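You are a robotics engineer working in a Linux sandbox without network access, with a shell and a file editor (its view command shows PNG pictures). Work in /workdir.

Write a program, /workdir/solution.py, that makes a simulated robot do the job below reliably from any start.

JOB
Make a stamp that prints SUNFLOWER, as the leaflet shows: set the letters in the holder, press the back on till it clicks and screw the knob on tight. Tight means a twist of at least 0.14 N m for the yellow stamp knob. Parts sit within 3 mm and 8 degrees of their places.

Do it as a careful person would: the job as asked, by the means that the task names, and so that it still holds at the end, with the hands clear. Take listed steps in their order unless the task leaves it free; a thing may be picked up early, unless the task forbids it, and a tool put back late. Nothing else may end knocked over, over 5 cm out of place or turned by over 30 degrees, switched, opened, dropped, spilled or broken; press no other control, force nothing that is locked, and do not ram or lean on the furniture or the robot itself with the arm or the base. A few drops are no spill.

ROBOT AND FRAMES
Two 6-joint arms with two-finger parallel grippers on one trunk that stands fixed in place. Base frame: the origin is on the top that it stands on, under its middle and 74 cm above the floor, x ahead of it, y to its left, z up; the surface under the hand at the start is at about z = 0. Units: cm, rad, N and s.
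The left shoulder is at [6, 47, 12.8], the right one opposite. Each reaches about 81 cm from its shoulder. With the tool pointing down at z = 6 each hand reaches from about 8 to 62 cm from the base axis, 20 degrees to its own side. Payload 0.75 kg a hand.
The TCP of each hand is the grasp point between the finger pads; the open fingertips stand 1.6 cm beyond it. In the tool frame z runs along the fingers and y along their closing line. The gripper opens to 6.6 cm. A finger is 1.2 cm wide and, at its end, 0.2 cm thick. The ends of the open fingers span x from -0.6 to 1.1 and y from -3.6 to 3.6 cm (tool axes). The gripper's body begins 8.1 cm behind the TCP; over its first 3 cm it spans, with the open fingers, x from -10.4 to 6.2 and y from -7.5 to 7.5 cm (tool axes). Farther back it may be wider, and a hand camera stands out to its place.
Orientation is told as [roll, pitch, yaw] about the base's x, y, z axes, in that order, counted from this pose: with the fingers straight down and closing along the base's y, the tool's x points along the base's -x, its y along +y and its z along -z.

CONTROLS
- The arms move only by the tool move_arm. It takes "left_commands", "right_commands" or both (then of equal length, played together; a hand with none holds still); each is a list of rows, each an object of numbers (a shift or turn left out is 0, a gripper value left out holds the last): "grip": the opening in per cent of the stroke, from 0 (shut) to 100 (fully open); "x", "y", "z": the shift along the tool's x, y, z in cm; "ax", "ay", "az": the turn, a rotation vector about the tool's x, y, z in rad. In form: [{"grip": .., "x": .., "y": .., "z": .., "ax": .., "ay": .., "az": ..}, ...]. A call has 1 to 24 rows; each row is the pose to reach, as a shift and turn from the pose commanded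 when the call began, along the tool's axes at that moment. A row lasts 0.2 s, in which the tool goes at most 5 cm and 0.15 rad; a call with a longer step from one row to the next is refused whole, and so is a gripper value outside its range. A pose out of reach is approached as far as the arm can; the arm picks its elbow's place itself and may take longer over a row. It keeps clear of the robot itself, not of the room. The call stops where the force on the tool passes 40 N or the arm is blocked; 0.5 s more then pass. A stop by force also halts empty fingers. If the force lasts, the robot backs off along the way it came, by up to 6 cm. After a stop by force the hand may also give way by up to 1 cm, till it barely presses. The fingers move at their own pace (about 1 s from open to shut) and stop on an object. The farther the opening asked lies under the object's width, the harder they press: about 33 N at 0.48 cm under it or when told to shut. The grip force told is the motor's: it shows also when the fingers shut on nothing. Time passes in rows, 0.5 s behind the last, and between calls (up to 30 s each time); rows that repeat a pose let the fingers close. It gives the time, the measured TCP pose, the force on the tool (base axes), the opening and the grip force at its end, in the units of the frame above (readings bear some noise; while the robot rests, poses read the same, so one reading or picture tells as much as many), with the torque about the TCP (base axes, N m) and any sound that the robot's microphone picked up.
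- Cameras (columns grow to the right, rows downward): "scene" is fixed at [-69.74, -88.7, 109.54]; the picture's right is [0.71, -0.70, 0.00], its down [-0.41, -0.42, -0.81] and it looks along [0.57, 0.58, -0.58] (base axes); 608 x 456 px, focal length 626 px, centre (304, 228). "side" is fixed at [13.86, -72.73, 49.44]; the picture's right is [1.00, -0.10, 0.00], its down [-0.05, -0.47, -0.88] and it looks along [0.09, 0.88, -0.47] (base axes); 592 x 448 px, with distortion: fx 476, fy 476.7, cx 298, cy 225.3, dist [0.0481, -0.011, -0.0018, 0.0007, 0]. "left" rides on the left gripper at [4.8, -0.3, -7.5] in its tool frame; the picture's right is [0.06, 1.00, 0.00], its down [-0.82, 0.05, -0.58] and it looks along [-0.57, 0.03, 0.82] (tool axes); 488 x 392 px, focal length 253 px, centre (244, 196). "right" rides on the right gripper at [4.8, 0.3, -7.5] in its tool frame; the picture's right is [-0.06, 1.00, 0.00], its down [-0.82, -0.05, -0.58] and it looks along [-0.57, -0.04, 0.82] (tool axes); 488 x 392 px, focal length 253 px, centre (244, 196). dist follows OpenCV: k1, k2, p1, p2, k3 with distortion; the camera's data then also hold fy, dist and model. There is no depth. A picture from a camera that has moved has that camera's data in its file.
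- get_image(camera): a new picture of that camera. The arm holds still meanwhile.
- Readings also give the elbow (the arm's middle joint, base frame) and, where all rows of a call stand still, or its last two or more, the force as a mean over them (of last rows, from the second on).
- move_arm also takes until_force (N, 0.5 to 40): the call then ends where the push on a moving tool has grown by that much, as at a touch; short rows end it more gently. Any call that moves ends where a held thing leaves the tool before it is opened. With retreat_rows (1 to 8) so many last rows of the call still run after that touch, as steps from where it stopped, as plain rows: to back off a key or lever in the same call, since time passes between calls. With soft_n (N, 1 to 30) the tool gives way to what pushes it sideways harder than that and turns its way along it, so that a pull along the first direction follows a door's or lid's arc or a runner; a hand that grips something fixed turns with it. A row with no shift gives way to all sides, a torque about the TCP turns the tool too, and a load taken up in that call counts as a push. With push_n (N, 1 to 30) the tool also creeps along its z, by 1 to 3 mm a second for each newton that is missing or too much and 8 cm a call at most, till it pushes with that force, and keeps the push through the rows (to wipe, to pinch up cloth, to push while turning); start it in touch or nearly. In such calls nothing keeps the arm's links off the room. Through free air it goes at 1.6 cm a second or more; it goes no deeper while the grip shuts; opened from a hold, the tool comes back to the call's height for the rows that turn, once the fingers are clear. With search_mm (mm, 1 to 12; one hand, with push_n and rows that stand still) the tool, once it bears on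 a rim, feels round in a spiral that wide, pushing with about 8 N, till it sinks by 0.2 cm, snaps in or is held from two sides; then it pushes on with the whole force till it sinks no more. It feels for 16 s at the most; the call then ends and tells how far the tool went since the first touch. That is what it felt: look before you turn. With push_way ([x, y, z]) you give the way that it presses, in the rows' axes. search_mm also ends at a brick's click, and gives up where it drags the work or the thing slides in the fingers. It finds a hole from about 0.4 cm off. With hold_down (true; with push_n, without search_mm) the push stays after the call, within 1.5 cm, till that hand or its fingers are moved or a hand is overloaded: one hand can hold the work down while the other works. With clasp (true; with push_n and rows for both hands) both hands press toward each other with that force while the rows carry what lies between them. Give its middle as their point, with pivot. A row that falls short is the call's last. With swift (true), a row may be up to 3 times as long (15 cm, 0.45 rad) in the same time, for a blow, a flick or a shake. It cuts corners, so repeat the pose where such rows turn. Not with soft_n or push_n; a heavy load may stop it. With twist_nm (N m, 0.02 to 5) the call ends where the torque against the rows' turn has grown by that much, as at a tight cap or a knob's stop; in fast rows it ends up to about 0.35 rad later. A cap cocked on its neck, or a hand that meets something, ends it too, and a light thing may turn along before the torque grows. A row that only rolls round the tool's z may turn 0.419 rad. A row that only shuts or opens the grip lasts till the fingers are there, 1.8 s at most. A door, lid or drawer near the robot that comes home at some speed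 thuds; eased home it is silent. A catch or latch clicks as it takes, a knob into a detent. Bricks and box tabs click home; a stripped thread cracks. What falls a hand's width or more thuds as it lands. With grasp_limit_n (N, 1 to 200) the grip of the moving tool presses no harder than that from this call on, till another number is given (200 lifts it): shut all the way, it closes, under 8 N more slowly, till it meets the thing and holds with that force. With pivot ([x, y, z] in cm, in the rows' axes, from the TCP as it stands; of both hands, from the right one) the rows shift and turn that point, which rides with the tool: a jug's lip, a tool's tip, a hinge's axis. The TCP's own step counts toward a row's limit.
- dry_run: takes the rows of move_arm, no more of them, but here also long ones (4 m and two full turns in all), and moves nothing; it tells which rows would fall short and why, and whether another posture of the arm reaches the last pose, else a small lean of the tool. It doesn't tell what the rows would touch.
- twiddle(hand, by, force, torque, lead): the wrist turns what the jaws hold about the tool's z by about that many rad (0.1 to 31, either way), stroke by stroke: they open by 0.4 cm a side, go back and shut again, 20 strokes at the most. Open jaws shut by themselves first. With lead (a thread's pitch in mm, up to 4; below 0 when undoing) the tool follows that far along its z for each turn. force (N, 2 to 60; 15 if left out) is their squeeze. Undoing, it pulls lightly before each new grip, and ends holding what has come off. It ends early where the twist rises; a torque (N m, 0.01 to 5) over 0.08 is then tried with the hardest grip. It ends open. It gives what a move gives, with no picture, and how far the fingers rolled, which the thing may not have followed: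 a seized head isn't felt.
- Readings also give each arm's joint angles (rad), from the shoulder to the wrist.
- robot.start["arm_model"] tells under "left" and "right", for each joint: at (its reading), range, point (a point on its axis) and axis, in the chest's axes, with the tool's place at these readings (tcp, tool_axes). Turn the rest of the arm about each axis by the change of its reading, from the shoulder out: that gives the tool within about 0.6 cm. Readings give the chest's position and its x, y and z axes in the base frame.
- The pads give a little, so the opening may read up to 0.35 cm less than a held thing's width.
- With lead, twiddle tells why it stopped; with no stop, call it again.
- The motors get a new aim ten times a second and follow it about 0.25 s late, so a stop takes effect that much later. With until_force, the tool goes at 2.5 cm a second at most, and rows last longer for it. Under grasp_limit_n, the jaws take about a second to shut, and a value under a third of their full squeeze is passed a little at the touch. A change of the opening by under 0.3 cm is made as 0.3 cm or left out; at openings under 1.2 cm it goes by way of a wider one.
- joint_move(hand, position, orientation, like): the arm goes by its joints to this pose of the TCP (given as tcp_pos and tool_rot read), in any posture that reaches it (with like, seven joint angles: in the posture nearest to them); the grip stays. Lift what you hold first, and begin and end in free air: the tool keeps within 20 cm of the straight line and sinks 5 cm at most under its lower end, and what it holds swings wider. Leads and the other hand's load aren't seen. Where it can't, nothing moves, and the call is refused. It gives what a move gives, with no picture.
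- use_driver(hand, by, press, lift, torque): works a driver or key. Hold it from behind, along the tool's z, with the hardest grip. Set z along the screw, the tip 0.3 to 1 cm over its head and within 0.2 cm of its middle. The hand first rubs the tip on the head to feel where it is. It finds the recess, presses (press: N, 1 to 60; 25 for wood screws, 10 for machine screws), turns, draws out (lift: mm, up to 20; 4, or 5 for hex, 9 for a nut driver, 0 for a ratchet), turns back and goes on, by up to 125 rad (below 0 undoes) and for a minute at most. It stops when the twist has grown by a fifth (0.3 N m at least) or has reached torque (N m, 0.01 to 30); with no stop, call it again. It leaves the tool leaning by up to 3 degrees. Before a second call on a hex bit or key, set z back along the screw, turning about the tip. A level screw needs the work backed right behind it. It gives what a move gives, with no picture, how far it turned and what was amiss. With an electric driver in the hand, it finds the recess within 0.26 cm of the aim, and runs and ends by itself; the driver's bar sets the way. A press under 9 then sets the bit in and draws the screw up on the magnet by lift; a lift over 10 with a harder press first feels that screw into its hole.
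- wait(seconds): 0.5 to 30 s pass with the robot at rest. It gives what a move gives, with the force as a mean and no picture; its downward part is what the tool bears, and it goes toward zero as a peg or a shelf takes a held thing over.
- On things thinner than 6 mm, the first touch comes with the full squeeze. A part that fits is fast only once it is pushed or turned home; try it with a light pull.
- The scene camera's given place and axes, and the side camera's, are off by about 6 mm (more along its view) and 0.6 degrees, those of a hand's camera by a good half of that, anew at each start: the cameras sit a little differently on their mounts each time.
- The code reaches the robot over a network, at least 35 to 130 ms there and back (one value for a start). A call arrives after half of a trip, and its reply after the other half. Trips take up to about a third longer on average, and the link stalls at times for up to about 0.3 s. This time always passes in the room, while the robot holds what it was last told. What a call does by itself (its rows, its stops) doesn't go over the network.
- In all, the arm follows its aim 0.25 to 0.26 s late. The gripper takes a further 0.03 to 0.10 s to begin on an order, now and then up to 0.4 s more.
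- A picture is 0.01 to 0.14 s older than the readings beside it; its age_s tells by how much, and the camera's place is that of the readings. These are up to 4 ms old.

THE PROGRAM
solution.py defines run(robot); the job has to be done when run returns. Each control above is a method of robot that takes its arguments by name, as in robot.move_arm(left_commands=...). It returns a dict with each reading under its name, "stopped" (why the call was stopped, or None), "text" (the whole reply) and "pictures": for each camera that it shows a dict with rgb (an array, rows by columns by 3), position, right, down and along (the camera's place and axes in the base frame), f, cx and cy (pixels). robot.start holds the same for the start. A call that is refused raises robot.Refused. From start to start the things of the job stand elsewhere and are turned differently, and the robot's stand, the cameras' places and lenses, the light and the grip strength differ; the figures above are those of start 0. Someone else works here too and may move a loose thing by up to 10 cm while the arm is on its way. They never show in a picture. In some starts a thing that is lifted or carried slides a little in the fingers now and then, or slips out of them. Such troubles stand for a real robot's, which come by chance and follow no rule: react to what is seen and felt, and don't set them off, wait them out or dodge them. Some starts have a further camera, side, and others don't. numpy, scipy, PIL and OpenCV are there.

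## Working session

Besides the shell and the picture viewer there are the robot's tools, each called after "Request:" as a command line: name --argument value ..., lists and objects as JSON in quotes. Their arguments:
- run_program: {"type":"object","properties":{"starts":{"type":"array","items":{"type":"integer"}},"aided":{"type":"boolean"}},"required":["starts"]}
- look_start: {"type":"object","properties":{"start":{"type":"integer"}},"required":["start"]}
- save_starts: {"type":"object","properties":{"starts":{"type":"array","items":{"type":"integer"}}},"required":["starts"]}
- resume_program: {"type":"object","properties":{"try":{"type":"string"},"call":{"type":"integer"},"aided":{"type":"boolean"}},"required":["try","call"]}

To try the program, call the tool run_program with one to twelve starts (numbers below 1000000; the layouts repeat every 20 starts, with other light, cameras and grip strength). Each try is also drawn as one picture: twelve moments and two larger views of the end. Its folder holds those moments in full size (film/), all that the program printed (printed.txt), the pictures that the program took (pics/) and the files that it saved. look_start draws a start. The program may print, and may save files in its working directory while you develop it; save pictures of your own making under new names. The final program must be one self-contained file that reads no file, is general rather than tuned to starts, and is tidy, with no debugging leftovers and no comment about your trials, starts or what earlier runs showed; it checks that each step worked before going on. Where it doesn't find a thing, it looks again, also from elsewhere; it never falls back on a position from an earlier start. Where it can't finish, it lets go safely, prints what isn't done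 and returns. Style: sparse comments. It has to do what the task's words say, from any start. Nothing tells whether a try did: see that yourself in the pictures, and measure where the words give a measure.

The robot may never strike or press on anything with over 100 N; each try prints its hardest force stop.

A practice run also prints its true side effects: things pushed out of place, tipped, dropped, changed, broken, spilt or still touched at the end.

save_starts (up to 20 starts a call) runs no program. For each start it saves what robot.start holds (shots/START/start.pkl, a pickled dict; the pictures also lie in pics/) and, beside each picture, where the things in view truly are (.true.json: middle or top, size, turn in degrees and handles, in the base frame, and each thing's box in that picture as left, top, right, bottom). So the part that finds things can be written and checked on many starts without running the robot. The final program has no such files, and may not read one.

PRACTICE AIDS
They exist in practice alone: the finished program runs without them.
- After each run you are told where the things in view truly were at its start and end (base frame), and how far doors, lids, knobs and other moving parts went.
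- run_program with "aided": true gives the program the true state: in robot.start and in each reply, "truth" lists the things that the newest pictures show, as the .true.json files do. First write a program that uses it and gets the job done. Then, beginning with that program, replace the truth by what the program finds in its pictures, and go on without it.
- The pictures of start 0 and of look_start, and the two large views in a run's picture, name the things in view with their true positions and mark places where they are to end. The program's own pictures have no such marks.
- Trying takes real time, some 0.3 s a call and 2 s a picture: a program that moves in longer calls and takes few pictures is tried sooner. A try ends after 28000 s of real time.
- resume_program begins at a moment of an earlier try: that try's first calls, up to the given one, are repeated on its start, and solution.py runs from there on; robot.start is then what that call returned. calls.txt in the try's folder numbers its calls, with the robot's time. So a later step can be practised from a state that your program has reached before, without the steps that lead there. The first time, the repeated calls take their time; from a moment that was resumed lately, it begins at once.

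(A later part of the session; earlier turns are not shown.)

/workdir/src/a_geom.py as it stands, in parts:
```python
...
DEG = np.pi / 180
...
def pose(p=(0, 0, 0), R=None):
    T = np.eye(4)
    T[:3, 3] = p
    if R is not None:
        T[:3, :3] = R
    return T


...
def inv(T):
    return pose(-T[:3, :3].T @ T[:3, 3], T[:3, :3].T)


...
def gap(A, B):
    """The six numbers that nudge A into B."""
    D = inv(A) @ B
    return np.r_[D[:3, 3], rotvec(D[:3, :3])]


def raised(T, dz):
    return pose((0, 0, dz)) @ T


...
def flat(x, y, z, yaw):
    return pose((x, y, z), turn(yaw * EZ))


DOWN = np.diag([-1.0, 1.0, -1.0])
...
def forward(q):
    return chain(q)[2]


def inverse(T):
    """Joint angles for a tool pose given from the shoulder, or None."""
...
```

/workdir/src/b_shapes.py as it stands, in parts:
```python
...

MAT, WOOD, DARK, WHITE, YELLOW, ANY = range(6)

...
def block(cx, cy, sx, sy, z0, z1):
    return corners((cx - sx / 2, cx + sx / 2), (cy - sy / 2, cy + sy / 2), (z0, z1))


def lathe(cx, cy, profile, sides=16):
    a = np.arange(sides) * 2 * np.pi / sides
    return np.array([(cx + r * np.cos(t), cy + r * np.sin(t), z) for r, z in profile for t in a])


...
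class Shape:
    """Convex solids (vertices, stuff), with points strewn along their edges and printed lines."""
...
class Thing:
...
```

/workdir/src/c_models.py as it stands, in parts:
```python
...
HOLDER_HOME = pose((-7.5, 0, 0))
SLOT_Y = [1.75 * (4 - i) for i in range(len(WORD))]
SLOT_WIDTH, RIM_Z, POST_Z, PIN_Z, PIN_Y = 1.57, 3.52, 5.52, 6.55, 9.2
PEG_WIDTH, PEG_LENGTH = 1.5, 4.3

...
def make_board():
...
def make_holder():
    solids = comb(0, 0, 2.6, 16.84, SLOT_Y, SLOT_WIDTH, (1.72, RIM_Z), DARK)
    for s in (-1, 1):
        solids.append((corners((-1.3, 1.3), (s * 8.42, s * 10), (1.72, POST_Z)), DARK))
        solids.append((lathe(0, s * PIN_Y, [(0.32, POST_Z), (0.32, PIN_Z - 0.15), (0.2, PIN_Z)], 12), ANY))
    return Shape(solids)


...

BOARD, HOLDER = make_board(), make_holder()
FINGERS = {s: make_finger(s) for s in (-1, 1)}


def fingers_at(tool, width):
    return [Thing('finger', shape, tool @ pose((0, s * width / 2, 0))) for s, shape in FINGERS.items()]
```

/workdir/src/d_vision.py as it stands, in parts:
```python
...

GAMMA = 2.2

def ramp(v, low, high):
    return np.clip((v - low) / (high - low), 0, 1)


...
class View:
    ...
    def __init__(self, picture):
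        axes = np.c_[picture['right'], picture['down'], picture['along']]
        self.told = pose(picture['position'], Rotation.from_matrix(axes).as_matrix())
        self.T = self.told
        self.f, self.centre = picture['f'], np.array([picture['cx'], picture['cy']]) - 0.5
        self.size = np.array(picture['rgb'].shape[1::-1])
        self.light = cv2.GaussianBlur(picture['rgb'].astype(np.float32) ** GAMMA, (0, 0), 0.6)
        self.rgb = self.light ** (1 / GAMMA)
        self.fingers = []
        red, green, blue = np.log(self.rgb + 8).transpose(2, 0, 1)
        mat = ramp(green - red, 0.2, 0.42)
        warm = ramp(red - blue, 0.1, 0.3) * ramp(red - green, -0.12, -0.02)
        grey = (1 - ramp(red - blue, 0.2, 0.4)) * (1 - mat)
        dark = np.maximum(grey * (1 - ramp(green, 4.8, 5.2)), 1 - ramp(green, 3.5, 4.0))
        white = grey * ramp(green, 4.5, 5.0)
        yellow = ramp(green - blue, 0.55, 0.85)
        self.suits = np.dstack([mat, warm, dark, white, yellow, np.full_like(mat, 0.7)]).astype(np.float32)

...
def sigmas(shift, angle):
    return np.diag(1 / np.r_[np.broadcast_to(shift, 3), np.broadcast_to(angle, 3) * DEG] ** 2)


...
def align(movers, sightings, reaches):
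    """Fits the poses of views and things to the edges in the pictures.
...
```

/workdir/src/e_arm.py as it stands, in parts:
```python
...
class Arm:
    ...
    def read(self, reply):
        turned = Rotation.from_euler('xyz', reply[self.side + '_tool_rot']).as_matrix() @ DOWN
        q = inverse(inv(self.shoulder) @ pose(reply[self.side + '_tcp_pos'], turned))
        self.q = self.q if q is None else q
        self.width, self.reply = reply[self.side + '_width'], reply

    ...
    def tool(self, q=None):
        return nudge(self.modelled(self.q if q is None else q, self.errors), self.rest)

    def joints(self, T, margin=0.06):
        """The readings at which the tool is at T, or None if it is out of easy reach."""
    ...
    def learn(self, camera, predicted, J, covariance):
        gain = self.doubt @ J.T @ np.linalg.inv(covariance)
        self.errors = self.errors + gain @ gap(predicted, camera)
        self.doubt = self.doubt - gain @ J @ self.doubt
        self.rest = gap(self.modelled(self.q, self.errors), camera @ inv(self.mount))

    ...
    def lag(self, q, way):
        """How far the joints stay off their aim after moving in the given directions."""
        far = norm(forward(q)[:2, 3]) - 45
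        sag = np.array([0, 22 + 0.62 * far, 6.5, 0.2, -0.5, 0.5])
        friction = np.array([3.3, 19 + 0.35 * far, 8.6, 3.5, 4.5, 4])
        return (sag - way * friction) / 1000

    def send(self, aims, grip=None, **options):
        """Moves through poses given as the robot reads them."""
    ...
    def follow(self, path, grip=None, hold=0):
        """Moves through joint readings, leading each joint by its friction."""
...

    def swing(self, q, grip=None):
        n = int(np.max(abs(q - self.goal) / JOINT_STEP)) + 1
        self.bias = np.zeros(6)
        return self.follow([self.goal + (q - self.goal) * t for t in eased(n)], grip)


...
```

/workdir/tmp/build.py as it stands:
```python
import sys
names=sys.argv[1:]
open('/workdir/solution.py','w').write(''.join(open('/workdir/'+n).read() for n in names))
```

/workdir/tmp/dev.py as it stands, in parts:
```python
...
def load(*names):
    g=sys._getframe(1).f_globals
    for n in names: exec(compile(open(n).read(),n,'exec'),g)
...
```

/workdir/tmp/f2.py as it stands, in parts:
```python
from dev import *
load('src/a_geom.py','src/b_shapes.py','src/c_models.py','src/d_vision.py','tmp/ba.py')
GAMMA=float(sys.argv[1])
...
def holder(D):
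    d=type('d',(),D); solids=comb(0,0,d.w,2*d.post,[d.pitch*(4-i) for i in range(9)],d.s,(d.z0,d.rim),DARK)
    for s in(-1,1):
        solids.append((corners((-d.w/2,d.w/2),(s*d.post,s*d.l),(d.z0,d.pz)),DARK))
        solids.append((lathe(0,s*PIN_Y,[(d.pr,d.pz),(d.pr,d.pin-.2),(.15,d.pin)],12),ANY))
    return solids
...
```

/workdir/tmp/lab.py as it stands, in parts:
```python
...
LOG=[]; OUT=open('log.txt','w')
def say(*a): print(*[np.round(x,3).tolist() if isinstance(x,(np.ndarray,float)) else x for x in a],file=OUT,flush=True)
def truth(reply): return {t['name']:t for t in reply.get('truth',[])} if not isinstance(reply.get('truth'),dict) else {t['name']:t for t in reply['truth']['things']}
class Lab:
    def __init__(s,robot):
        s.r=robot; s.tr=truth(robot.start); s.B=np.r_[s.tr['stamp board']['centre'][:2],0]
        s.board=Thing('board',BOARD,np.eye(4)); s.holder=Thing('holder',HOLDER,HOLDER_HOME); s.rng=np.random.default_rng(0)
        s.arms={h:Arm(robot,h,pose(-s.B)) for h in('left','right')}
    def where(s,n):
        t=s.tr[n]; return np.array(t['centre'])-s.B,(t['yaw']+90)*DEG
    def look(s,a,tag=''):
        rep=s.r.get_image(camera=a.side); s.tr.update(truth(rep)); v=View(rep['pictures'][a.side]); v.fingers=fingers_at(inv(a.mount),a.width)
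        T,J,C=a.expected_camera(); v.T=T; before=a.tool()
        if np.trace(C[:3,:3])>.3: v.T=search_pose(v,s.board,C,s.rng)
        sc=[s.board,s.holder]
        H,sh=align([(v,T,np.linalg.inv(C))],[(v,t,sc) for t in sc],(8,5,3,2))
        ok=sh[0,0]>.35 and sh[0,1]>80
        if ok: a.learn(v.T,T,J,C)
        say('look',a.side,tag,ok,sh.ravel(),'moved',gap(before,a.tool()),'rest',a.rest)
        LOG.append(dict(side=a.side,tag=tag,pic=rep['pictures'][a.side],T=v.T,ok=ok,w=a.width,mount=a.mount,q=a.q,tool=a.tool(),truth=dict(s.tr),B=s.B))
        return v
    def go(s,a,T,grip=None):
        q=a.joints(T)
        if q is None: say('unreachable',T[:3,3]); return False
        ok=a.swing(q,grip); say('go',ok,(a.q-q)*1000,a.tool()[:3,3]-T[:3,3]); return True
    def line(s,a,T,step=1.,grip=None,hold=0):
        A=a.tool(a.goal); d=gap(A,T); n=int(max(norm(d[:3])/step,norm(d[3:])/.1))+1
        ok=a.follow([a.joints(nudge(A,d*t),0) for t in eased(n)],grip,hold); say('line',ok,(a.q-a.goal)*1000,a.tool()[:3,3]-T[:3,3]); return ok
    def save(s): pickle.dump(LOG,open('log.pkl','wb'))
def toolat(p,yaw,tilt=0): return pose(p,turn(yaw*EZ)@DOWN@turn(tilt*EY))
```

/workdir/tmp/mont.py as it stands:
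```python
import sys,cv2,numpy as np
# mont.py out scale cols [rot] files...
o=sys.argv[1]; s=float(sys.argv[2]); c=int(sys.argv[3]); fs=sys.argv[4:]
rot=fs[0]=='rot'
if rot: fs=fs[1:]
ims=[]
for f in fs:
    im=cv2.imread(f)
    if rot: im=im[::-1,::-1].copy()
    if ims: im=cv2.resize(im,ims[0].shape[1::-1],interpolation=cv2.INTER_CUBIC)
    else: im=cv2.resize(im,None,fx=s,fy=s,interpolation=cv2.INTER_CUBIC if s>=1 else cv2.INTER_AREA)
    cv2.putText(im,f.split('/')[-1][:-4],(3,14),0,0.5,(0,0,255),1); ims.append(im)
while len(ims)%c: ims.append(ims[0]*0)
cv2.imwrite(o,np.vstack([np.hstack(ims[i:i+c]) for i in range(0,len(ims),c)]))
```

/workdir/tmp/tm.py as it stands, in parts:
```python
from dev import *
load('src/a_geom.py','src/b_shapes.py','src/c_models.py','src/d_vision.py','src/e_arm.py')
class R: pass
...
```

```bash
cd /workdir; python - <<'EOF'
s=open('src/b_shapes.py').read()
s=s.replace("MAT, WOOD, DARK, WHITE, YELLOW, ANY = range(6)","MAT, WOOD, DARK, WHITE, YELLOW, RED, ANY = range(7)")
open('src/b_shapes.py','w').write(s)
s=open('src/d_vision.py').read()
s=s.replace("GAMMA = 2.2","GAMMA = 2.4")
s=s.replace("""        self.suits = np.dstack([mat, warm, dark, white, yellow, np.full_like(mat, 0.7)]).astype(np.float32)""","""        rubber = ramp(red - green, 0.35, 0.6)
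        self.suits = np.dstack([mat, warm, dark, white, yellow, rubber, np.full_like(mat, 0.7)]).astype(np.float32)""")
open('src/d_vision.py','w').write(s)
s=open('src/c_models.py').read()
s=s.replace("= 1.57, 3.52, 5.52, 6.55, 9.2","= 1.56, 3.51, 5.52, 6.53, 9.2").replace("PEG_WIDTH, PEG_LENGTH = 1.5, 4.3","PEG_WIDTH, PEG_LENGTH, NECK_LENGTH = 1.49, 4.3, 0.91\nBACK_THICKNESS, STUD_TOP, KNOB_HEIGHT, KNOB_WIDTH = 1.2, 2.1, 3.5, 3.2")
s=s.replace("""BOARD, HOLDER = make_board(), make_holder()
""","""BOARD, HOLDER = make_board(), make_holder()
PEG = Shape([(block(0, 0, PEG_WIDTH, PEG_WIDTH, NECK_LENGTH, PEG_LENGTH - 0.01), WOOD),
             (block(0, 0, PEG_WIDTH, PEG_WIDTH, PEG_LENGTH - 0.01, PEG_LENGTH), WHITE),
             (block(0, 0, 1.1, 1.1, 0.21, NECK_LENGTH), WOOD), (block(0, 0, 1.08, 1.08, 0, 0.21), RED)])
BACK = Shape([(block(0, 0, 2.56, 19.98, 0, BACK_THICKNESS), WOOD),
              (lathe(0, 0, [(0.25, BACK_THICKNESS), (0.25, STUD_TOP - 0.2), (0.19, STUD_TOP)], 12), YELLOW)])
KNOB = Shape([(lathe(0, 0, [(1.59, 1.76), (1.59, 3.0), (1.25, 3.4), (0.5, KNOB_HEIGHT)], 24), YELLOW),
              (lathe(0, 0, [(0.9, 0), (0.9, 1.76)], 24), ANY)])
""").replace("16.84","16.86").replace("8.42","8.43").replace("(0.32, POST_Z), (0.32, PIN_Z - 0.15), (0.2, PIN_Z)","(0.33, POST_Z), (0.33, PIN_Z - 0.2), (0.15, PIN_Z)")
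open('src/c_models.py','w').write(s)
s=open('src/e_arm.py').read()
s=s.replace("""    def swing(self""","""    def jump(self, q):
        \"\"\"Goes to q by an absolute order, after which the commanded pose is known exactly.\"\"\"
        self.way, self.bias = np.sign(q - self.q), np.zeros(6)
        aim = self.shoulder @ forward(q - self.lag(q, self.way))
        self.read(self.robot.joint_move(hand=self.side, position=aim[:3, 3].tolist(),
                                        orientation=Rotation.from_matrix(aim[:3, :3] @ DOWN).as_euler('xyz').tolist()))
        self.aim, self.goal = aim, q

    def swing(self""")
open('src/e_arm.py','w').write(s)
s=open('tmp/lab.py').read()
s=s.replace("class Lab:","""class Spy:
    def __init__(s,r): s.r=r; s.start=r.start; s.Refused=r.Refused; s.n=0; s.f=open('texts.txt','w')
    def __getattr__(s,k):
        def call(**a):
            r=getattr(s.r,k)(**a); s.n+=1
            t=[l for l in r['text'].split('\\n') if not l.startswith(('left_','right_','chest','left joints','right joints'))]
            print(s.n,k,{x:y for x,y in a.items() if 'commands' not in x},' | '.join(t)[:600],file=s.f,flush=True); return r
        return call
class Lab:""").replace("s.r=robot; s.tr","s.r=robot=Spy(robot); s.tr")
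open('tmp/lab.py','w').write(s)
EOF
cat > tmp/x2.py <<'EOF'
def run(robot):
    L=Lab(robot); l,r=L.arms['left'],L.arms['right']
    for a in(l,r): a.jump(a.joints(toolat((22-L.B[0],a.sign*36,24),0))); say('jump',(a.q-a.goal)*1000)
    a=r
    for p,yaw in(((-14,20),0),((-10,8),-50),((-6,12),40)):
        L.go(a,toolat((p[0],p[1]*a.sign,20),yaw*DEG*a.sign)); L.look(a,'survey')
    def rec(tag):
        qa=inverse(inv(a.shoulder)@a.aim); say('  ',tag,'t',a.reply['time'],'err',((a.q-a.goal)*1000).round(1),'e',((a.q-qa)*1000).round(1),'mm',((a.tool()[:3,3]-a.tool(a.goal)[:3,3])*10).round(2),a.way.astype(int))
    def wait(t): a.read(L.r.wait(seconds=t)); rec('wait')
    T=toolat((-7.5,0,12),90*DEG)
    L.go(a,raised(T,3)); L.line(a,T); rec('arrive')
    for t in(.5,.5,1,2,4,8): wait(t)
    for j in(0,1,2,4):
        for sg in(1,-1):
            for k in range(5):
                q=a.goal.copy(); q[j]+=sg*.001*(3 if j==4 else 1); a.follow([q]); rec('step %d %d'%(j,sg))
            wait(2)
    for k in range(10):
        T=raised(T,-.2); a.follow([a.joints(T)]); rec('down')
    for k in range(5):
        T=raised(T,.5); a.follow([a.joints(T)]); rec('up')
    for k in range(5):
        A=T; T=raised(T,-.5); a.follow([a.joints(raised(A,-.1*i)) for i in range(1,6)]); rec('slow down')
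    L.go(a,toolat((22-L.B[0],a.sign*38,24),0))
    a=l
    L.go(a,toolat((-19.4,9.6,12),-90*DEG,-25*DEG)); L.go(a,toolat((-21.8,1,12),0))
    L.save()
EOF
python tmp/build.py src/a_geom.py src/b_shapes.py src/c_models.py src/d_vision.py src/e_arm.py tmp/lab.py tmp/x2.py
```

```text
(no output)
```

Request:
run_program --starts '[0]' --aided true

```text
start 0: the program ran to its end; ended at 128 s after 88 calls; force stops 0; side effects: none; picture: runs/005_start0/film.png
truly, at the start (base frame, cm): letter o peg middle [45.2, 13.8, 3.1], turned 159.0 degrees; letter f peg middle [33.3, 33.3, 3.1], turned -78.0 degrees; letter s peg middle [39.5, -11.0, 3.1], turned -136.0 degrees; letter w peg middle [31.9, -9.4, 3.1], turned 165.0 degrees; letter e peg middle [17.5, 8.4, 2.2], turned -113.0 degrees; letter r peg middle [29.5, 27.0, 3.1], turned 16.0 degrees; letter n peg middle [19.6, 19.5, 2.2], turned -80.0 degrees; letter l peg middle [25.0, -0.5, 3.1], turned -165.0 degrees; letter u peg middle [17.3, -19.6, 2.2], turned 101.0 degrees; stamp back middle [44.5, -2.8, 2.0], turned -91.0 degrees; yellow stamp knob middle [34.3, 6.8, 2.7], turned -151.0 degrees; letter y peg middle [33.5, -18.5, 3.3], turned -90.0 degrees; letter a peg middle [33.5, 24.5, 3.3], turned -90.0 degrees; letter holder middle [29.0, 3.0, 4.1], turned -90.0 degrees; letter d peg middle [26.5, 29.0, 3.3], turned -90.0 degrees; stamp board middle [36.5, 3.0, 1.4], turned -90.0 degrees
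truly, at the end (base frame, cm): letter o peg middle [45.2, 13.8, 3.1], turned 159.0 degrees; letter f peg middle [33.3, 33.3, 3.1], turned -78.0 degrees; letter s peg middle [39.5, -11.0, 3.1], turned -136.0 degrees; letter w peg middle [31.9, -9.4, 3.1], turned 165.0 degrees; letter e peg middle [17.5, 8.4, 2.2], turned -113.0 degrees; letter r peg middle [29.5, 27.0, 3.1], turned 16.0 degrees; letter n peg middle [19.6, 19.5, 2.2], turned -80.0 degrees; letter l peg middle [25.0, -0.5, 3.1], turned -165.0 degrees; letter u peg middle [17.3, -19.6, 2.2], turned 101.0 degrees; stamp back middle [44.5, -2.8, 2.0], turned -91.0 degrees; yellow stamp knob middle [34.3, 6.8, 2.7], turned -151.0 degrees; letter holder middle [29.0, 3.0, 4.1], turned -90.0 degrees; stamp board middle [36.5, 3.0, 1.4], turned -90.0 degrees; letter d peg middle [26.5, 29.0, 3.3], turned -90.0 degrees; letter a peg middle [33.5, 24.5, 3.3], turned -90.0 degrees; letter y peg middle [33.5, -18.5, 3.3], turned -90.0 degrees
```

```bash
cd /workdir; cut -c1-170 runs/005_start0/log.txt | sed 's/, /,/g'; head -3 runs/005_start0/texts.txt; tail -4 runs/005_start0/texts.txt
```

```text
jump [1.479,6.324,-3.137,0.908,-0.507,3.572]
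jump [4.933,2.993,-0.459,-1.501,-1.21,4.843]
go True [-0.253,-0.081,-2.25,2.728,1.535,2.474] [-0.03,0.04,0.07]
look right survey True [0.777,724.0,0.795,89.0] moved [-0.921,-1.203,-0.046,0.089,-0.003,0.017] rest [-0.004,0.002,0.03,0.001,0.0,-0.001]
go True [0.914,2.013,-4.615,-1.055,7.498,3.649] [-0.04,-0.034,0.046]
look right survey True [0.762,721.0,0.748,154.0] moved [0.249,0.204,0.012,-0.002,0.001,-0.001] rest [0.073,0.026,-0.003,-0.001,0.001,-0.001]
go True [0.253,-2.819,5.221,-3.156,-6.371,-3.859] [0.046,-0.024,-0.031]
look right survey True [0.821,702.0,0.651,41.0] moved [-0.026,0.034,0.024,-0.0,-0.001,0.004] rest [0.026,0.035,0.016,-0.001,-0.0,0.002]
go True [1.969,-4.238,4.747,-5.314,1.303,2.208] [-0.046,-0.1,0.09]
line True [2.701,-6.388,6.883,-6.251,-5.694,-3.43] [-0.025,-0.003,0.142]
   arrive t 20.2 err [2.7,-6.4,6.9,-6.3,-5.7,-3.4] e [-0.6,45.2,4.8,-2.6,-1.7,1.1] mm [-0.25,-0.03,1.42] [1,-1,1,-1,-1,-1]
   wait t 21.3 err [2.4,-7.6,7.7,-4.9,-3.5,-2.8] e [-0.9,43.9,5.6,-1.2,0.5,1.7] mm [-0.55,-0.53,1.83] [1,-1,1,-1,-1,-1]
   wait t 22.4 err [2.5,-6.5,4.4,-5.0,-1.3,-2.6] e [-0.8,45.0,2.3,-1.3,2.7,1.9] mm [-0.55,-0.33,2.23] [1,-1,1,-1,-1,-1]
   wait t 24.0 err [2.5,-5.8,1.4,-4.7,1.0,-5.5] e [-0.8,45.7,-0.7,-1.0,5.0,-1.0] mm [-0.55,-0.24,2.73] [1,-1,1,-1,-1,-1]
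   wait t 26.5 err [2.7,-8.4,3.6,-5.7,-1.2,-5.3] e [-0.6,43.1,1.5,-2.0,2.8,-0.8] mm [-0.45,-0.23,3.5] [1,-1,1,-1,-1,-1]
   wait t 31.1 err [2.5,-10.4,3.4,-4.8,-0.8,-5.4] e [-0.8,41.1,1.3,-1.1,3.2,-0.9] mm [-0.55,-0.22,4.67] [1,-1,1,-1,-1,-1]
   wait t 39.7 err [3.2,-13.5,2.4,-5.4,-0.4,-3.5] e [-0.1,38.1,0.3,-1.7,3.6,1.0] mm [-0.73,-0.01,6.62] [1,-1,1,-1,-1,-1]
   step 0 1 t 40.5 err [2.2,-13.5,2.0,-5.4,-0.0,-3.5] e [-1.1,38.1,-0.1,-1.7,4.0,1.0] mm [-0.24,-0.23,6.72] [1,-1,1,-1,-1,-1]
   step 0 1 t 41.3 err [1.2,-15.4,8.5,-5.4,-4.6,-3.7] e [-2.1,36.2,6.4,-1.7,-0.6,0.8] mm [0.16,-0.75,5.82] [1,-1,1,-1,-1,-1]
   step 0 1 t 42.1 err [0.3,-15.6,8.9,-5.4,-4.8,-3.6] e [-3.0,35.9,6.8,-1.7,-0.8,0.9] mm [0.57,-0.97,5.82] [1,-1,1,-1,-1,-1]
   step 0 1 t 42.9 err [0.5,-14.8,7.3,-4.7,-3.7,-1.4] e [-2.8,36.8,5.2,-1.0,0.3,3.1] mm [0.38,-0.79,5.82] [1,-1,1,-1,-1,-1]
   step 0 1 t 43.7 err [-0.2,-15.8,9.5,-5.0,-8.2,-4.1] e [-3.5,35.7,7.4,-1.3,-4.2,0.4] mm [0.98,-0.51,5.77] [1,-1,1,-1,-1,-1]
   wait t 46.3 err [0.5,-16.8,12.5,-5.5,-9.4,-3.5] e [-2.8,34.7,10.4,-1.8,-5.4,1.0] mm [0.59,-0.71,5.39] [1,-1,1,-1,-1,-1]
   step 0 -1 t 47.0 err [-2.4,-17.4,10.4,-2.6,-3.1,-5.4] e [0.9,34.2,8.3,1.1,0.9,-0.9] mm [1.14,-1.89,6.32] [-1,-1,1,-1,-1,-1]
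   step 0 -1 t 47.8 err [-2.0,-18.8,11.8,-1.6,-4.9,-6.1] e [1.3,32.7,9.7,2.1,-0.9,-1.6] mm [0.84,-1.67,6.69] [-1,-1,1,-1,-1,-1]
   step 0 -1 t 48.6 err [-1.8,-17.8,9.3,-1.4,-3.2,-8.8] e [1.5,33.8,7.2,2.3,0.8,-4.3] mm [0.73,-1.45,6.89] [-1,-1,1,-1,-1,-1]
   step 0 -1 t 49.4 err [-1.5,-17.3,7.8,-1.3,-2.2,-9.5] e [1.8,34.2,5.7,2.4,1.8,-5.0] mm [0.62,-1.33,7.09] [-1,-1,1,-1,-1,-1]
   step 0 -1 t 50.2 err [-1.3,-20.5,13.0,-1.5,-6.5,-7.4] e [2.0,31.1,10.9,2.2,-2.5,-2.9] mm [0.51,-1.4,7.26] [-1,-1,1,-1,-1,-1]
   wait t 52.8 err [-1.8,-18.4,6.5,-1.5,-2.1,-7.7] e [1.5,33.1,4.4,2.2,1.9,-3.2] mm [0.9,-1.2,8.05] [-1,-1,1,-1,-1,-1]
   step 1 1 t 53.8 err [-2.5,1.5,15.0,-4.5,-5.1,-7.3] e [0.8,7.5,12.9,-0.8,-1.1,-2.8] mm [1.28,-2.65,-5.29] [-1,1,1,-1,-1,-1]
   step 1 1 t 54.6 err [-2.4,1.0,13.7,-4.5,-4.4,-7.2] e [0.9,7.0,11.6,-0.8,-0.4,-2.7] mm [1.28,-2.55,-4.65] [-1,1,1,-1,-1,-1]
   step 1 1 t 55.4 err [-2.5,0.8,12.4,-4.5,-3.8,-7.3] e [0.8,6.7,10.3,-0.8,0.2,-2.8] mm [1.38,-2.44,-4.1] [-1,1,1,-1,-1,-1]
   step 1 1 t 56.1 err [-2.4,0.3,11.5,-4.5,-3.4,-7.2] e [0.9,6.2,9.4,-0.8,0.6,-2.7] mm [1.39,-2.33,-3.56] [-1,1,1,-1,-1,-1]
   step 1 1 t 56.9 err [-2.6,-0.5,11.4,-4.5,-3.5,-7.3] e [0.7,5.4,9.3,-0.8,0.5,-2.8] mm [1.49,-2.32,-3.12] [-1,1,1,-1,-1,-1]
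   wait t 59.5 err [-2.7,0.2,11.8,-4.4,-4.6,-7.5] e [0.6,6.1,9.7,-0.7,-0.6,-3.0] mm [1.58,-2.22,-3.62] [-1,1,1,-1,-1,-1]
   step 1 -1 t 60.8 err [-2.0,-4.4,10.0,-4.6,-8.5,-6.6] e [1.3,47.2,7.9,-0.9,-4.5,-2.1] mm [1.78,-1.0,-0.63] [-1,-1,1,-1,-1,-1]
   step 1 -1 t 61.5 err [-2.3,-6.1,14.3,-3.7,-11.9,-7.0] e [1.0,45.5,12.2,-0.0,-7.9,-2.5] mm [1.68,-1.11,-1.0] [-1,-1,1,-1,-1,-1]
   step 1 -1 t 62.3 err [-2.4,-5.5,14.9,-3.7,-12.0,-7.0] e [0.9,46.0,12.8,0.0,-8.0,-2.5] mm [1.67,-1.22,-1.45] [-1,-1,1,-1,-1,-1]
   step 1 -1 t 63.1 err [-2.3,-5.7,15.4,-3.7,-11.3,-7.0] e [1.0,45.8,13.3,-0.0,-7.3,-2.5] mm [1.57,-1.43,-1.49] [-1,-1,1,-1,-1,-1]
   step 1 -1 t 63.9 err [-2.3,-4.7,14.3,-3.7,-10.2,-7.0] e [1.0,46.9,12.2,-0.0,-6.2,-2.5] mm [1.57,-1.43,-1.74] [-1,-1,1,-1,-1,-1]
   wait t 66.5 err [-3.0,-7.3,15.2,-2.8,-10.2,-7.6] e [0.3,44.2,13.1,0.9,-6.2,-3.1] mm [1.66,-1.63,-0.57] [-1,-1,1,-1,-1,-1]
   step 2 1 t 67.3 err [-3.0,-7.3,13.5,-2.8,-9.6,-7.6] e [0.3,44.3,11.4,0.9,-5.6,-3.1] mm [1.74,-1.45,-0.07] [-1,-1,1,-1,-1,-1]
   step 2 1 t 68.1 err [-2.4,-8.7,14.0,-4.6,-10.6,-6.9] e [0.9,42.8,11.9,-0.9,-6.6,-2.4] mm [1.83,-1.37,0.53] [-1,-1,1,-1,-1,-1]
   step 2 1 t 68.8 err [-2.6,-9.0,14.1,-2.8,-10.6,-7.2] e [0.7,42.5,12.0,0.9,-6.6,-2.7] mm [1.61,-1.3,0.63] [-1,-1,1,-1,-1,-1]
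   step 2 1 t 69.6 err [-2.6,-8.9,12.1,-2.8,-9.6,-7.2] e [0.7,42.6,10.0,0.9,-5.6,-2.7] mm [1.68,-1.12,1.23] [-1,-1,1,-1,-1,-1]
   step 2 1 t 70.4 err [-3.4,-9.7,10.8,-2.7,-8.5,-7.9] e [-0.1,41.8,8.7,1.0,-4.5,-3.4] mm [2.05,-1.24,2.03] [-1,-1,1,-1,-1,-1]
   wait t 73.0 err [-3.4,-9.6,7.9,-2.8,-5.7,-7.8] e [-0.1,41.9,5.8,0.9,-1.7,-3.3] mm [2.06,-1.24,2.83] [-1,-1,1,-1,-1,-1]
   step 2 -1 t 74.1 err [-3.6,-12.1,-2.9,-2.0,-8.9,-7.5] e [-0.3,39.4,12.2,1.7,-4.9,-3.0] mm [3.16,1.22,7.46] [-1,-1,-1,-1,-1,-1]
   step 2 -1 t 74.8 err [-3.2,-13.3,-0.9,-2.9,-6.9,-7.0] e [0.1,38.2,14.2,0.8,-2.9,-2.5] mm [2.79,0.54,7.49] [-1,-1,-1,-1,-1,-1]
   step 2 -1 t 75.6 err [-2.9,-13.6,-1.7,-3.0,-4.8,-6.6] e [0.4,38.0,13.4,0.7,-0.8,-2.1] mm [2.52,0.36,7.9] [-1,-1,-1,-1,-1,-1]
   step 2 -1 t 76.4 err [-3.0,-12.7,-3.5,-3.0,-2.8,-6.6] e [0.3,38.8,11.6,0.7,1.2,-2.1] mm [2.54,0.29,8.0] [-1,-1,-1,-1,-1,-1]
   step 2 -1 t 77.3 err [-3.2,-15.3,-15.7,-2.4,1.0,-8.1] e [0.1,36.3,-0.6,1.3,5.0,-3.6] mm [3.16,1.64,13.11] [-1,-1,-1,-1,-1,-1]
   wait t 79.9 err [-3.7,-16.6,-11.5,-1.7,-3.8,-6.7] e [-0.4,34.9,3.6,2.0,0.2,-2.2] mm [3.35,1.75,12.58] [-1,-1,-1,-1,-1,-1]
   step 4 1 t 80.7 err [-3.9,-15.8,-11.9,-2.5,1.3,-7.0] e [-0.6,35.7,3.2,1.2,-3.7,-2.5] mm [3.2,0.78,12.21] [-1,-1,-1,-1,1,-1]
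   step 4 1 t 81.5 err [-3.5,-15.0,-13.5,-3.4,0.9,-6.6] e [-0.2,36.4,1.6,0.3,-4.1,-2.1] mm [3.35,1.13,12.24] [-1,-1,-1,-1,1,-1]
   step 4 1 t 82.5 err [-3.1,-16.7,-12.2,-3.4,9.4,-6.2] e [0.2,34.7,2.9,0.3,4.4,-1.7] mm [2.32,-0.54,12.71] [-1,-1,-1,-1,1,-1]
   step 4 1 t 83.3 err [-3.1,-16.6,-12.6,-3.4,6.8,-6.1] e [0.2,34.7,2.5,0.3,1.8,-1.6] mm [2.56,0.0,12.81] [-1,-1,-1,-1,1,-1]
   step 4 1 t 84.1 err [-3.5,-14.6,-11.9,-3.3,5.5,-6.7] e [-0.2,36.7,3.2,0.4,0.5,-2.2] mm [2.8,0.04,11.46] [-1,-1,-1,-1,1,-1]
   wait t 86.7 err [-3.5,-15.9,-9.6,-3.3,4.5,-6.7] e [-0.2,35.4,5.5,0.4,-0.5,-2.2] mm [2.7,-0.16,11.47] [-1,-1,-1,-1,1,-1]
   step 4 -1 t 87.5 err [-3.5,-17.4,-9.4,-3.3,6.5,-6.7] e [-0.2,33.9,5.7,0.4,10.5,-2.2] mm [2.56,-0.6,12.24] [-1,-1,-1,-1,-1,-1]
   step 4 -1 t 88.3 err [-3.2,-17.3,-3.8,-3.9,-8.7,-6.5] e [0.1,34.1,11.3,-0.2,-4.7,-2.0] mm [3.3,1.27,10.56] [-1,-1,-1,-1,-1,-1]
   step 4 -1 t 89.1 err [-3.2,-17.2,-4.6,-3.9,-4.9,-6.5] e [0.1,34.2,10.5,-0.2,-0.9,-2.0] mm [3.06,0.72,10.76] [-1,-1,-1,-1,-1,-1]
   step 4 -1 t 89.9 err [-3.7,-17.5,-7.3,-3.0,-0.7,-6.9] e [-0.4,34.0,7.8,0.7,3.3,-2.4] mm [3.01,0.38,11.73] [-1,-1,-1,-1,-1,-1]
   step 4 -1 t 90.7 err [-3.3,-16.7,-10.5,-3.5,-3.4,-6.3] e [0.0,34.8,4.6,0.2,0.6,-1.8] mm [3.36,1.45,12.31] [-1,-1,-1,-1,-1,-1]
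   wait t 93.2 err [-3.2,-18.0,-8.2,-3.5,-4.4,-6.3] e [0.1,33.6,6.9,0.2,-0.4,-1.8] mm [3.26,1.25,12.31] [-1,-1,-1,-1,-1,-1]
   down t 94.2 err [-2.9,-18.2,13.2,-3.8,-11.3,-7.2] e [0.4,33.4,11.1,-0.1,-7.3,-2.7] mm [2.07,-1.09,5.94] [-1,-1,1,-1,-1,-1]
   down t 95.0 err [-3.1,-17.9,14.4,-3.0,-12.3,-5.8] e [0.2,33.6,12.3,0.7,-8.3,-1.3] mm [2.06,-1.09,5.44] [-1,-1,1,-1,-1,-1]
   down t 95.8 err [-3.0,-18.2,13.2,-3.9,-11.3,-5.8] e [0.3,33.4,11.1,-0.2,-7.3,-1.3] mm [2.16,-1.09,5.94] [-1,-1,1,-1,-1,-1]
   down t 96.6 err [-2.9,-17.8,12.8,-3.9,-11.3,-6.0] e [0.4,33.8,10.7,-0.2,-7.3,-1.5] mm [2.15,-0.99,5.84] [-1,-1,1,-1,-1,-1]
   down t 97.4 err [-3.2,-16.9,12.8,-3.9,-9.9,-6.6] e [0.1,34.6,10.7,-0.2,-5.9,-2.1] mm [2.15,-1.3,5.37] [-1,-1,1,-1,-1,-1]
   down t 98.2 err [-3.1,-18.1,18.2,-3.4,-12.8,-7.0] e [0.2,33.5,16.1,0.3,-8.8,-2.5] mm [1.84,-1.71,4.39] [-1,-1,1,-1,-1,-1]
   down t 98.9 err [-2.9,-19.2,13.6,-3.9,-10.8,-6.8] e [0.4,32.4,11.5,-0.2,-6.8,-2.3] mm [2.04,-1.2,6.34] [-1,-1,1,-1,-1,-1]
   down t 99.7 err [-3.2,-18.9,5.9,-2.0,-2.4,-7.3] e [0.1,32.6,3.8,1.7,1.6,-2.8] mm [1.83,-1.2,8.54] [-1,-1,1,-1,-1,-1]
   down t 100.5 err [-3.1,-19.4,0.7,-2.1,-1.2,-7.1] e [0.2,32.1,-1.4,1.6,2.8,-2.6] mm [2.12,-0.39,10.37] [-1,-1,1,-1,-1,-1]
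   down t 101.3 err [-3.4,-20.4,3.7,-1.2,-2.8,-6.9] e [-0.1,31.2,1.6,2.5,1.2,-2.4] mm [2.01,-0.59,9.97] [-1,-1,1,-1,-1,-1]
   up t 102.3 err [-3.3,-19.5,-1.9,-6.6,1.6,-6.4] e [-0.0,32.1,13.2,-2.9,-3.4,-1.9] mm [3.04,-0.88,11.21] [-1,-1,-1,-1,1,-1]
   up t 103.0 err [-3.5,-21.1,3.3,-6.6,-2.0,-6.1] e [-0.2,30.4,18.4,-2.9,-7.0,-1.6] mm [2.96,-1.28,10.51] [-1,-1,-1,-1,1,-1]
   up t 103.9 err [-3.4,-21.9,3.7,-6.5,-1.6,-7.3] e [-0.1,29.6,18.8,-2.8,-6.6,-2.8] mm [2.77,-1.47,10.81] [-1,-1,-1,-1,1,-1]
   up t 104.8 err [-4.1,-4.0,7.8,-4.5,-7.0,-8.4] e [-0.8,2.0,22.9,-0.8,-12.0,-3.9] mm [2.84,-1.32,-0.17] [-1,1,-1,-1,1,-1]
   up t 105.6 err [-4.1,-4.0,6.8,-4.5,-6.1,-7.7] e [-0.8,2.0,21.9,-0.8,-11.1,-3.2] mm [2.85,-1.32,0.13] [-1,1,-1,-1,1,-1]
   slow down t 107.4 err [-3.3,-1.3,2.2,-3.6,-1.5,-7.5] e [0.0,50.2,0.1,0.1,2.5,-3.0] mm [2.25,-1.13,0.06] [-1,-1,1,-1,-1,-1]
   slow down t 109.0 err [-2.9,-1.9,5.2,-4.7,-2.1,-5.9] e [0.4,49.6,3.1,-1.0,1.9,-1.4] mm [2.05,-1.54,-0.5] [-1,-1,1,-1,-1,-1]
   slow down t 110.6 err [-3.4,-6.5,8.9,-3.7,-3.0,-7.1] e [-0.1,45.1,6.8,0.0,1.0,-2.6] mm [1.94,-2.04,0.87] [-1,-1,1,-1,-1,-1]
   slow down t 112.2 err [-3.3,-6.8,4.4,-3.7,-2.7,-7.5] e [0.0,44.7,2.3,-0.0,1.3,-3.0] mm [2.22,-1.23,2.4] [-1,-1,1,-1,-1,-1]
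   slow down t 113.8 err [-3.2,-6.2,16.7,-4.1,-10.3,-6.5] e [0.1,-0.3,14.6,-0.4,-6.3,-2.0] mm [1.8,-2.25,-1.62] [-1,1,1,-1,-1,-1]
go True [0.377,-0.661,3.34,-3.695,2.83,0.562] [-0.055,-0.128,-0.087]
go True [-3.448,-1.994,4.273,3.259,-2.249,-6.821] [-0.11,0.07,-0.07]
go True [33.896,-76.272,108.668,-40.455,-94.544,319.456] [0.46,1.21,0.17]
1 joint_move {'hand': 'left', 'position': [21.946680321578725, 39.16558005647814, 24.199891910716616], 'orientation': [-0.004435428930086901, -0.016331579574887956, 0.00018356585229263242]} time: 1.7
2 joint_move {'hand': 'right', 'position': [21.88080348932054, -33.109348193477665, 24.31829256379801], 'orientation': [0.015505675316197978, -0.01285856150591691, 0.0013236876104172485]} time: 3.4
3 move_arm {} time: 6.2
85 move_arm {} time: 119.2
86 move_arm {} time: 119.9
87 move_arm {} time: 124.4
88 move_arm {} time: 128.0 | left hand out of reach, approached as far as the arm can: row 15 (row 15: the arm would meet the robot's body; short by 0.4 cm and 0.087 rad)
```

```bash
cd /workdir; python - <<'EOF'
s=open('tmp/lab.py').read()
s=s.replace("""        sc=[s.board,s.holder]
        H,sh=align([(v,T,np.linalg.inv(C))],[(v,t,sc) for t in sc],(8,5,3,2))
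""","""        sc=[s.board,s.holder]+s.things; mv=[(v,T,np.linalg.inv(C)),(s.holder,HOLDER_HOME,sigmas((.05,.05,.01),(.1,.5,.3)))]
        if a.load: a.load.T=v.T@inv(a.mount)@a.grip
        align(mv[:1],[(v,t,sc) for t in sc[:2]],(8,5) if np.trace(C[:3,:3])>.1 else (4,))
        if a.load: a.load.T=v.T@inv(a.mount)@a.grip
        mv+=[(t,t.T,sigmas(.2,2) if t is a.load else sigmas((.2,.2,.01),(.1,.1,3))) for t in s.things]
        H,sh=align(mv,[(v,t,sc) for t in sc],(5,3,2,1.5))
""").replace("        if ok: a.learn(v.T,T,J,C)\n","        if ok: a.learn(v.T,T,J,C)\n        if a.load: a.grip=inv(a.tool())@a.load.T\n").replace("s.rng=np","s.things=[]; s.rng=np")
s=s.replace("""say('look',a.side,tag,ok,sh.ravel(),'moved',gap(before,a.tool()),'rest',a.rest)""","""say('look',len(LOG),tag,ok,sh.ravel().round(2),'moved',(gap(before,a.tool())*[10,10,10,1000,1000,1000]).round(1),'holder',(gap(HOLDER_HOME,s.holder.T)*[10,10,10,1000,1000,1000]).round(1))""")
s=s.replace("truth=dict(s.tr),","truth=dict(s.tr),things=[(t.name,t.T) for t in sc],")
s=s.replace("""say('go',ok,(a.q-q)*1000,a.tool()[:3,3]-T[:3,3])""","""say('go',ok,((a.tool()[:3,3]-T[:3,3])*10).round(1))""").replace("""say('line',ok,(a.q-a.goal)*1000,a.tool()[:3,3]-T[:3,3])""","""say('line',ok,((a.q-a.goal)*1000).round(0),((a.tool()[:3,3]-T[:3,3])*10).round(1),a.reply[a.side+'_ft_force'])""")
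s=s.replace("""    def save(s)""","""    def settle(s,a,T,tol=.03,ztol=.1,n=5):
        for k in range(n):
            d=T[:3,3]-a.tool()[:3,3]
            if norm(d[:2])<tol and abs(d[2])<ztol: break
            q=a.joints(T,0); err=q-a.q
            qa=inverse(inv(a.shoulder)@a.aim); e=a.q-qa
            mid,half=a.lag(q,0),abs(a.lag(q,1)-a.lag(q,0))
            edge=mid-np.sign(err)*half*.6
            slack=np.where(abs(err)>.0008,np.maximum((e-edge)*np.sign(err),0)*np.sign(err),0)*np.minimum(abs(err)/.003,1)
            new=qa+err+slack; a.send([a.shoulder@forward(new)]); a.goal=q; a.bias=new-q+a.lag(q,a.way)
            say('  settle',(d*10).round(1),'->',((T[:3,3]-a.tool()[:3,3])*10).round(1),(err*1000).round(1),(slack*1000).round(1))
    def grip(s,a,w): a.send([a.aim],w); say('grip',a.width,a.reply[a.side+'_finger_force'])
    def save(s)""")
open('tmp/lab.py','w').write(s)
EOF
cat > tmp/x3.py <<'EOF'
def run(robot):
    L=Lab(robot); l,r=L.arms['left'],L.arms['right']
    for a in(l,r): a.jump(a.joints(toolat((22-L.B[0],a.sign*36,24),0)))
    a=r
    for p,yaw in(((-14,20),0),((-10,8),-50),((-6,12),40)):
        L.go(a,toolat((p[0],p[1]*a.sign,20),yaw*DEG*a.sign)); L.look(a,'survey')
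    p,yaw=L.where('letter w peg'); peg=Thing('w',PEG,flat(p[0],p[1],p[2]-2.2,yaw)); L.things=[peg]
    G=toolat((0,0,4.5),90*DEG)@pose((-.25,0,0))
    L.go(a,raised(peg.T@G,6),2.8); L.line(a,raised(peg.T@G,2.5)); L.look(a,'pre'); L.line(a,peg.T@G,.7); L.settle(a,peg.T@G,.06,.15); L.look(a,'around')
    say('peg',gap(peg.T@G,a.tool())); L.grip(a,0)
    a.load=peg; a.grip=inv(a.tool())@peg.T; L.look(a,'gripped'); say('grip',gap(inv(G),a.grip))
    L.line(a,raised(a.tool(),7),1.5); L.look(a,'lifted'); say('grip',gap(inv(G),a.grip))
    def rel():
        d=gap(slot,a.tool()@a.grip); return (d*[10,10,10,1000,1000,1000]).round(1)
    for k,off in((2,(0,0)),(3,(.05,0)),(4,(0,.05)),(5,(-.1,0)),(6,(0,-.1)),(7,(.12,.12)),(8,(0,0))):
        S=lambda:L.holder.T@pose((0,SLOT_Y[k],RIM_Z-NECK_LENGTH)); slot=S()
        at=lambda z,o=(0,0):raised(pose((o[0],o[1],0))@slot,z)@inv(a.grip)
        say('=== slot',k,off)
        if k==2: L.go(a,at(5))
        else: L.line(a,at(2.5))
        L.line(a,at(1.4),.7); L.look(a,'hover'); slot=S(); say('rel',rel())
        L.settle(a,at(1.3),.05,.2); L.line(a,at(.3),.3); L.settle(a,at(.25,off),.03,.1); L.look(a,'neck'); slot=S(); say('rel',rel(),'grip',gap(inv(G),a.grip))
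        L.settle(a,at(.2,off),.02,.1); say('rel',rel())
        L.line(a,at(-.2,off),.15); say('rel',rel()); L.line(a,at(-.5,off),.15); say('rel',rel()); L.look(a,'in'); slot=S(); say('rel',rel(),'grip',gap(inv(G),a.grip))
        if k==8: break
        L.line(a,at(2.5,off),.5)
    L.line(a,at(-1.4),.3); say('rel',rel()); L.grip(a,2.6); a.load=None; L.line(a,raised(a.tool(),4)); peg.T=raised(slot,-1.4); L.look(a,'after'); say(gap(slot,peg.T))
    L.save()
EOF
python tmp/build.py src/a_geom.py src/b_shapes.py src/c_models.py src/d_vision.py src/e_arm.py tmp/lab.py tmp/x3.py
```

```text
(no output)
```

Request:
run_program --starts '[0]' --aided true

```text
start 0: the program crashed; ended at 31 s after 20 calls; force stops 0; side effects: letter w is still touched; picture: runs/006_start0/film.png
truly, at the start (base frame, cm): letter o peg middle [45.2, 13.8, 3.1], turned 159.0 degrees; letter f peg middle [33.3, 33.3, 3.1], turned -78.0 degrees; letter s peg middle [39.5, -11.0, 3.1], turned -136.0 degrees; letter w peg middle [31.9, -9.4, 3.1], turned 165.0 degrees; letter e peg middle [17.5, 8.4, 2.2], turned -113.0 degrees; letter r peg middle [29.5, 27.0, 3.1], turned 16.0 degrees; letter n peg middle [19.6, 19.5, 2.2], turned -80.0 degrees; letter l peg middle [25.0, -0.5, 3.1], turned -165.0 degrees; letter u peg middle [17.3, -19.6, 2.2], turned 101.0 degrees; stamp back middle [44.5, -2.8, 2.0], turned -91.0 degrees; yellow stamp knob middle [34.3, 6.8, 2.7], turned -151.0 degrees; letter y peg middle [33.5, -18.5, 3.3], turned -90.0 degrees; letter a peg middle [33.5, 24.5, 3.3], turned -90.0 degrees; letter holder middle [29.0, 3.0, 4.1], turned -90.0 degrees; letter d peg middle [26.5, 29.0, 3.3], turned -90.0 degrees; stamp board middle [36.5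, 3.0, 1.4], turned -90.0 degrees
truly, at the end (base frame, cm): letter o peg middle [45.2, 13.8, 3.1], turned 159.0 degrees; letter f peg middle [33.3, 33.3, 3.1], turned -78.0 degrees; letter s peg middle [39.5, -11.0, 3.1], turned -136.0 degrees; letter w peg middle [28.9, 6.2, 6.1], turned -90.0 degrees; letter e peg middle [17.5, 8.4, 2.2], turned -113.0 degrees; letter r peg middle [29.5, 27.0, 3.1], turned 16.0 degrees; letter n peg middle [19.6, 19.5, 2.2], turned -80.0 degrees; letter l peg middle [25.0, -0.5, 3.1], turned -165.0 degrees; letter u peg middle [17.3, -19.6, 2.2], turned 101.0 degrees; stamp back middle [44.5, -2.8, 2.0], turned -91.0 degrees; yellow stamp knob middle [34.3, 6.8, 2.7], turned -151.0 degrees; letter holder middle [29.0, 3.0, 4.1], turned -90.0 degrees; stamp board middle [36.5, 3.0, 1.4], turned -90.0 degrees; letter a peg middle [33.5, 24.5, 3.3], turned -90.0 degrees; letter d peg middle [26.5, 29.0, 3.3], turned -90.0 degrees; letter y peg middle [33.5, -18.5, 3.3], turned -90.0 degrees
Traceback (most recent call last):
  File "solution.py", line 723, in run
    L.settle(a,at(1.3),.05,.2); L.line(a,at(.3),.3); L.settle(a,at(.25,off),.03,.1); L.look(a,'neck'); slot=S(); say('rel',rel(),'grip',gap(inv(G),a.grip))
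    ~~~~~~~~^^^^^^^^^^^^^^^^^^
  File "solution.py", line 692, in settle
    q=a.joints(T,0); err=q-a.q
                         ~^~~~
TypeError: unsupported operand type(s) for -: 'NoneType' and 'float'
```

```bash
cd /workdir; cut -c1-220 runs/006_start0/log.txt | sed 's/, /,/g'; python tmp/mont.py tmp/a.png 1 3 rot $(ls runs/006_start0/pics/*right.png | tail -6)
```

```text
go True [0.3,0.5,0.2]
look 0 survey True [0.8,743.0,0.73,82.0] moved [-9.1,-12.1,-0.6,89.9,-2.4,16.4] holder [0.0,0.1,0.0,-0.2,2.5,1.0]
go True [-0.4,-0.7,0.2]
look 1 survey True [0.76,719.0,0.75,149.0] moved [2.5,2.0,0.3,-2.8,2.0,-0.8] holder [-0.0,0.0,-0.0,-0.0,1.7,0.6]
go True [0.7,-0.4,0.0]
look 2 survey True [0.84,718.0,0.66,41.0] moved [-0.2,0.4,0.1,-1.1,-0.9,1.2] holder [0.1,-0.2,-0.0,0.2,0.4,0.5]
go True [-0.5,-0.5,0.3]
line True [-2.0,-2.0,3.0,2.0,-2.0,-10.0] [0.2,-0.8,-0.1] [0.8,1.7,1.2]
look 3 pre True [0.73,497.0,0.69,127.0,1.0,106.0] moved [-0.2,0.0,0.2,0.9,0.3,-1.0] holder [0.2,0.0,-0.0,-1.2,-1.5,-1.2]
line True [-1.0,-1.0,3.0,3.0,-2.0,-7.0] [-0.4,-0.5,-0.5] [0.3,0.6,1.4]
look 4 around True [0.72,425.0,0.72,145.0,0.98,127.0] moved [-0.2,0.1,-0.2,-1.6,-0.6,-0.5] holder [0.4,-0.0,-0.0,-0.8,-8.7,-1.1]
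peg [-0.016,-0.039,0.032,-0.002,0.003,-0.009]
grip 1.38 33.2
look 5 gripped True [0.71,393.0,0.69,140.0,0.61,77.0] moved [-0.2,0.0,-0.0,-0.1,-0.1,-0.0] holder [0.4,0.0,-0.0,-0.4,-8.3,-0.8]
grip [0.005,0.095,0.054,0.019,-0.004,-0.01]
line True [2.0,-1.0,-0.0,3.0,1.0,-2.0] [-1.2,0.8,0.6] [-0.2,-0.4,-1.5]
look 6 lifted True [0.81,605.0,0.74,131.0,0.35,43.0] moved [0.4,0.1,0.2,0.8,1.3,0.0] holder [0.1,-0.0,0.0,-0.1,0.3,-0.7]
grip [0.003,0.105,0.017,0.016,-0.001,-0.006]
=== slot 2 (0,0)
unreachable [-7.481,3.718,12.08]
line True [0.0,-5.0,11.0,-2.0,-7.0,-2.0] [0.2,-0.1,-0.1] [-2.3,-7.6,-1.4]
look 7 hover True [0.75,351.0,0.74,141.0,0.79,104.0] moved [2.6,1.2,0.1,-4.6,3.4,2.1] holder [0.2,0.0,-0.0,-0.4,0.1,1.2]
rel [-1.2,-2.8,14.3,-0.4,-1.0,4.0]
```

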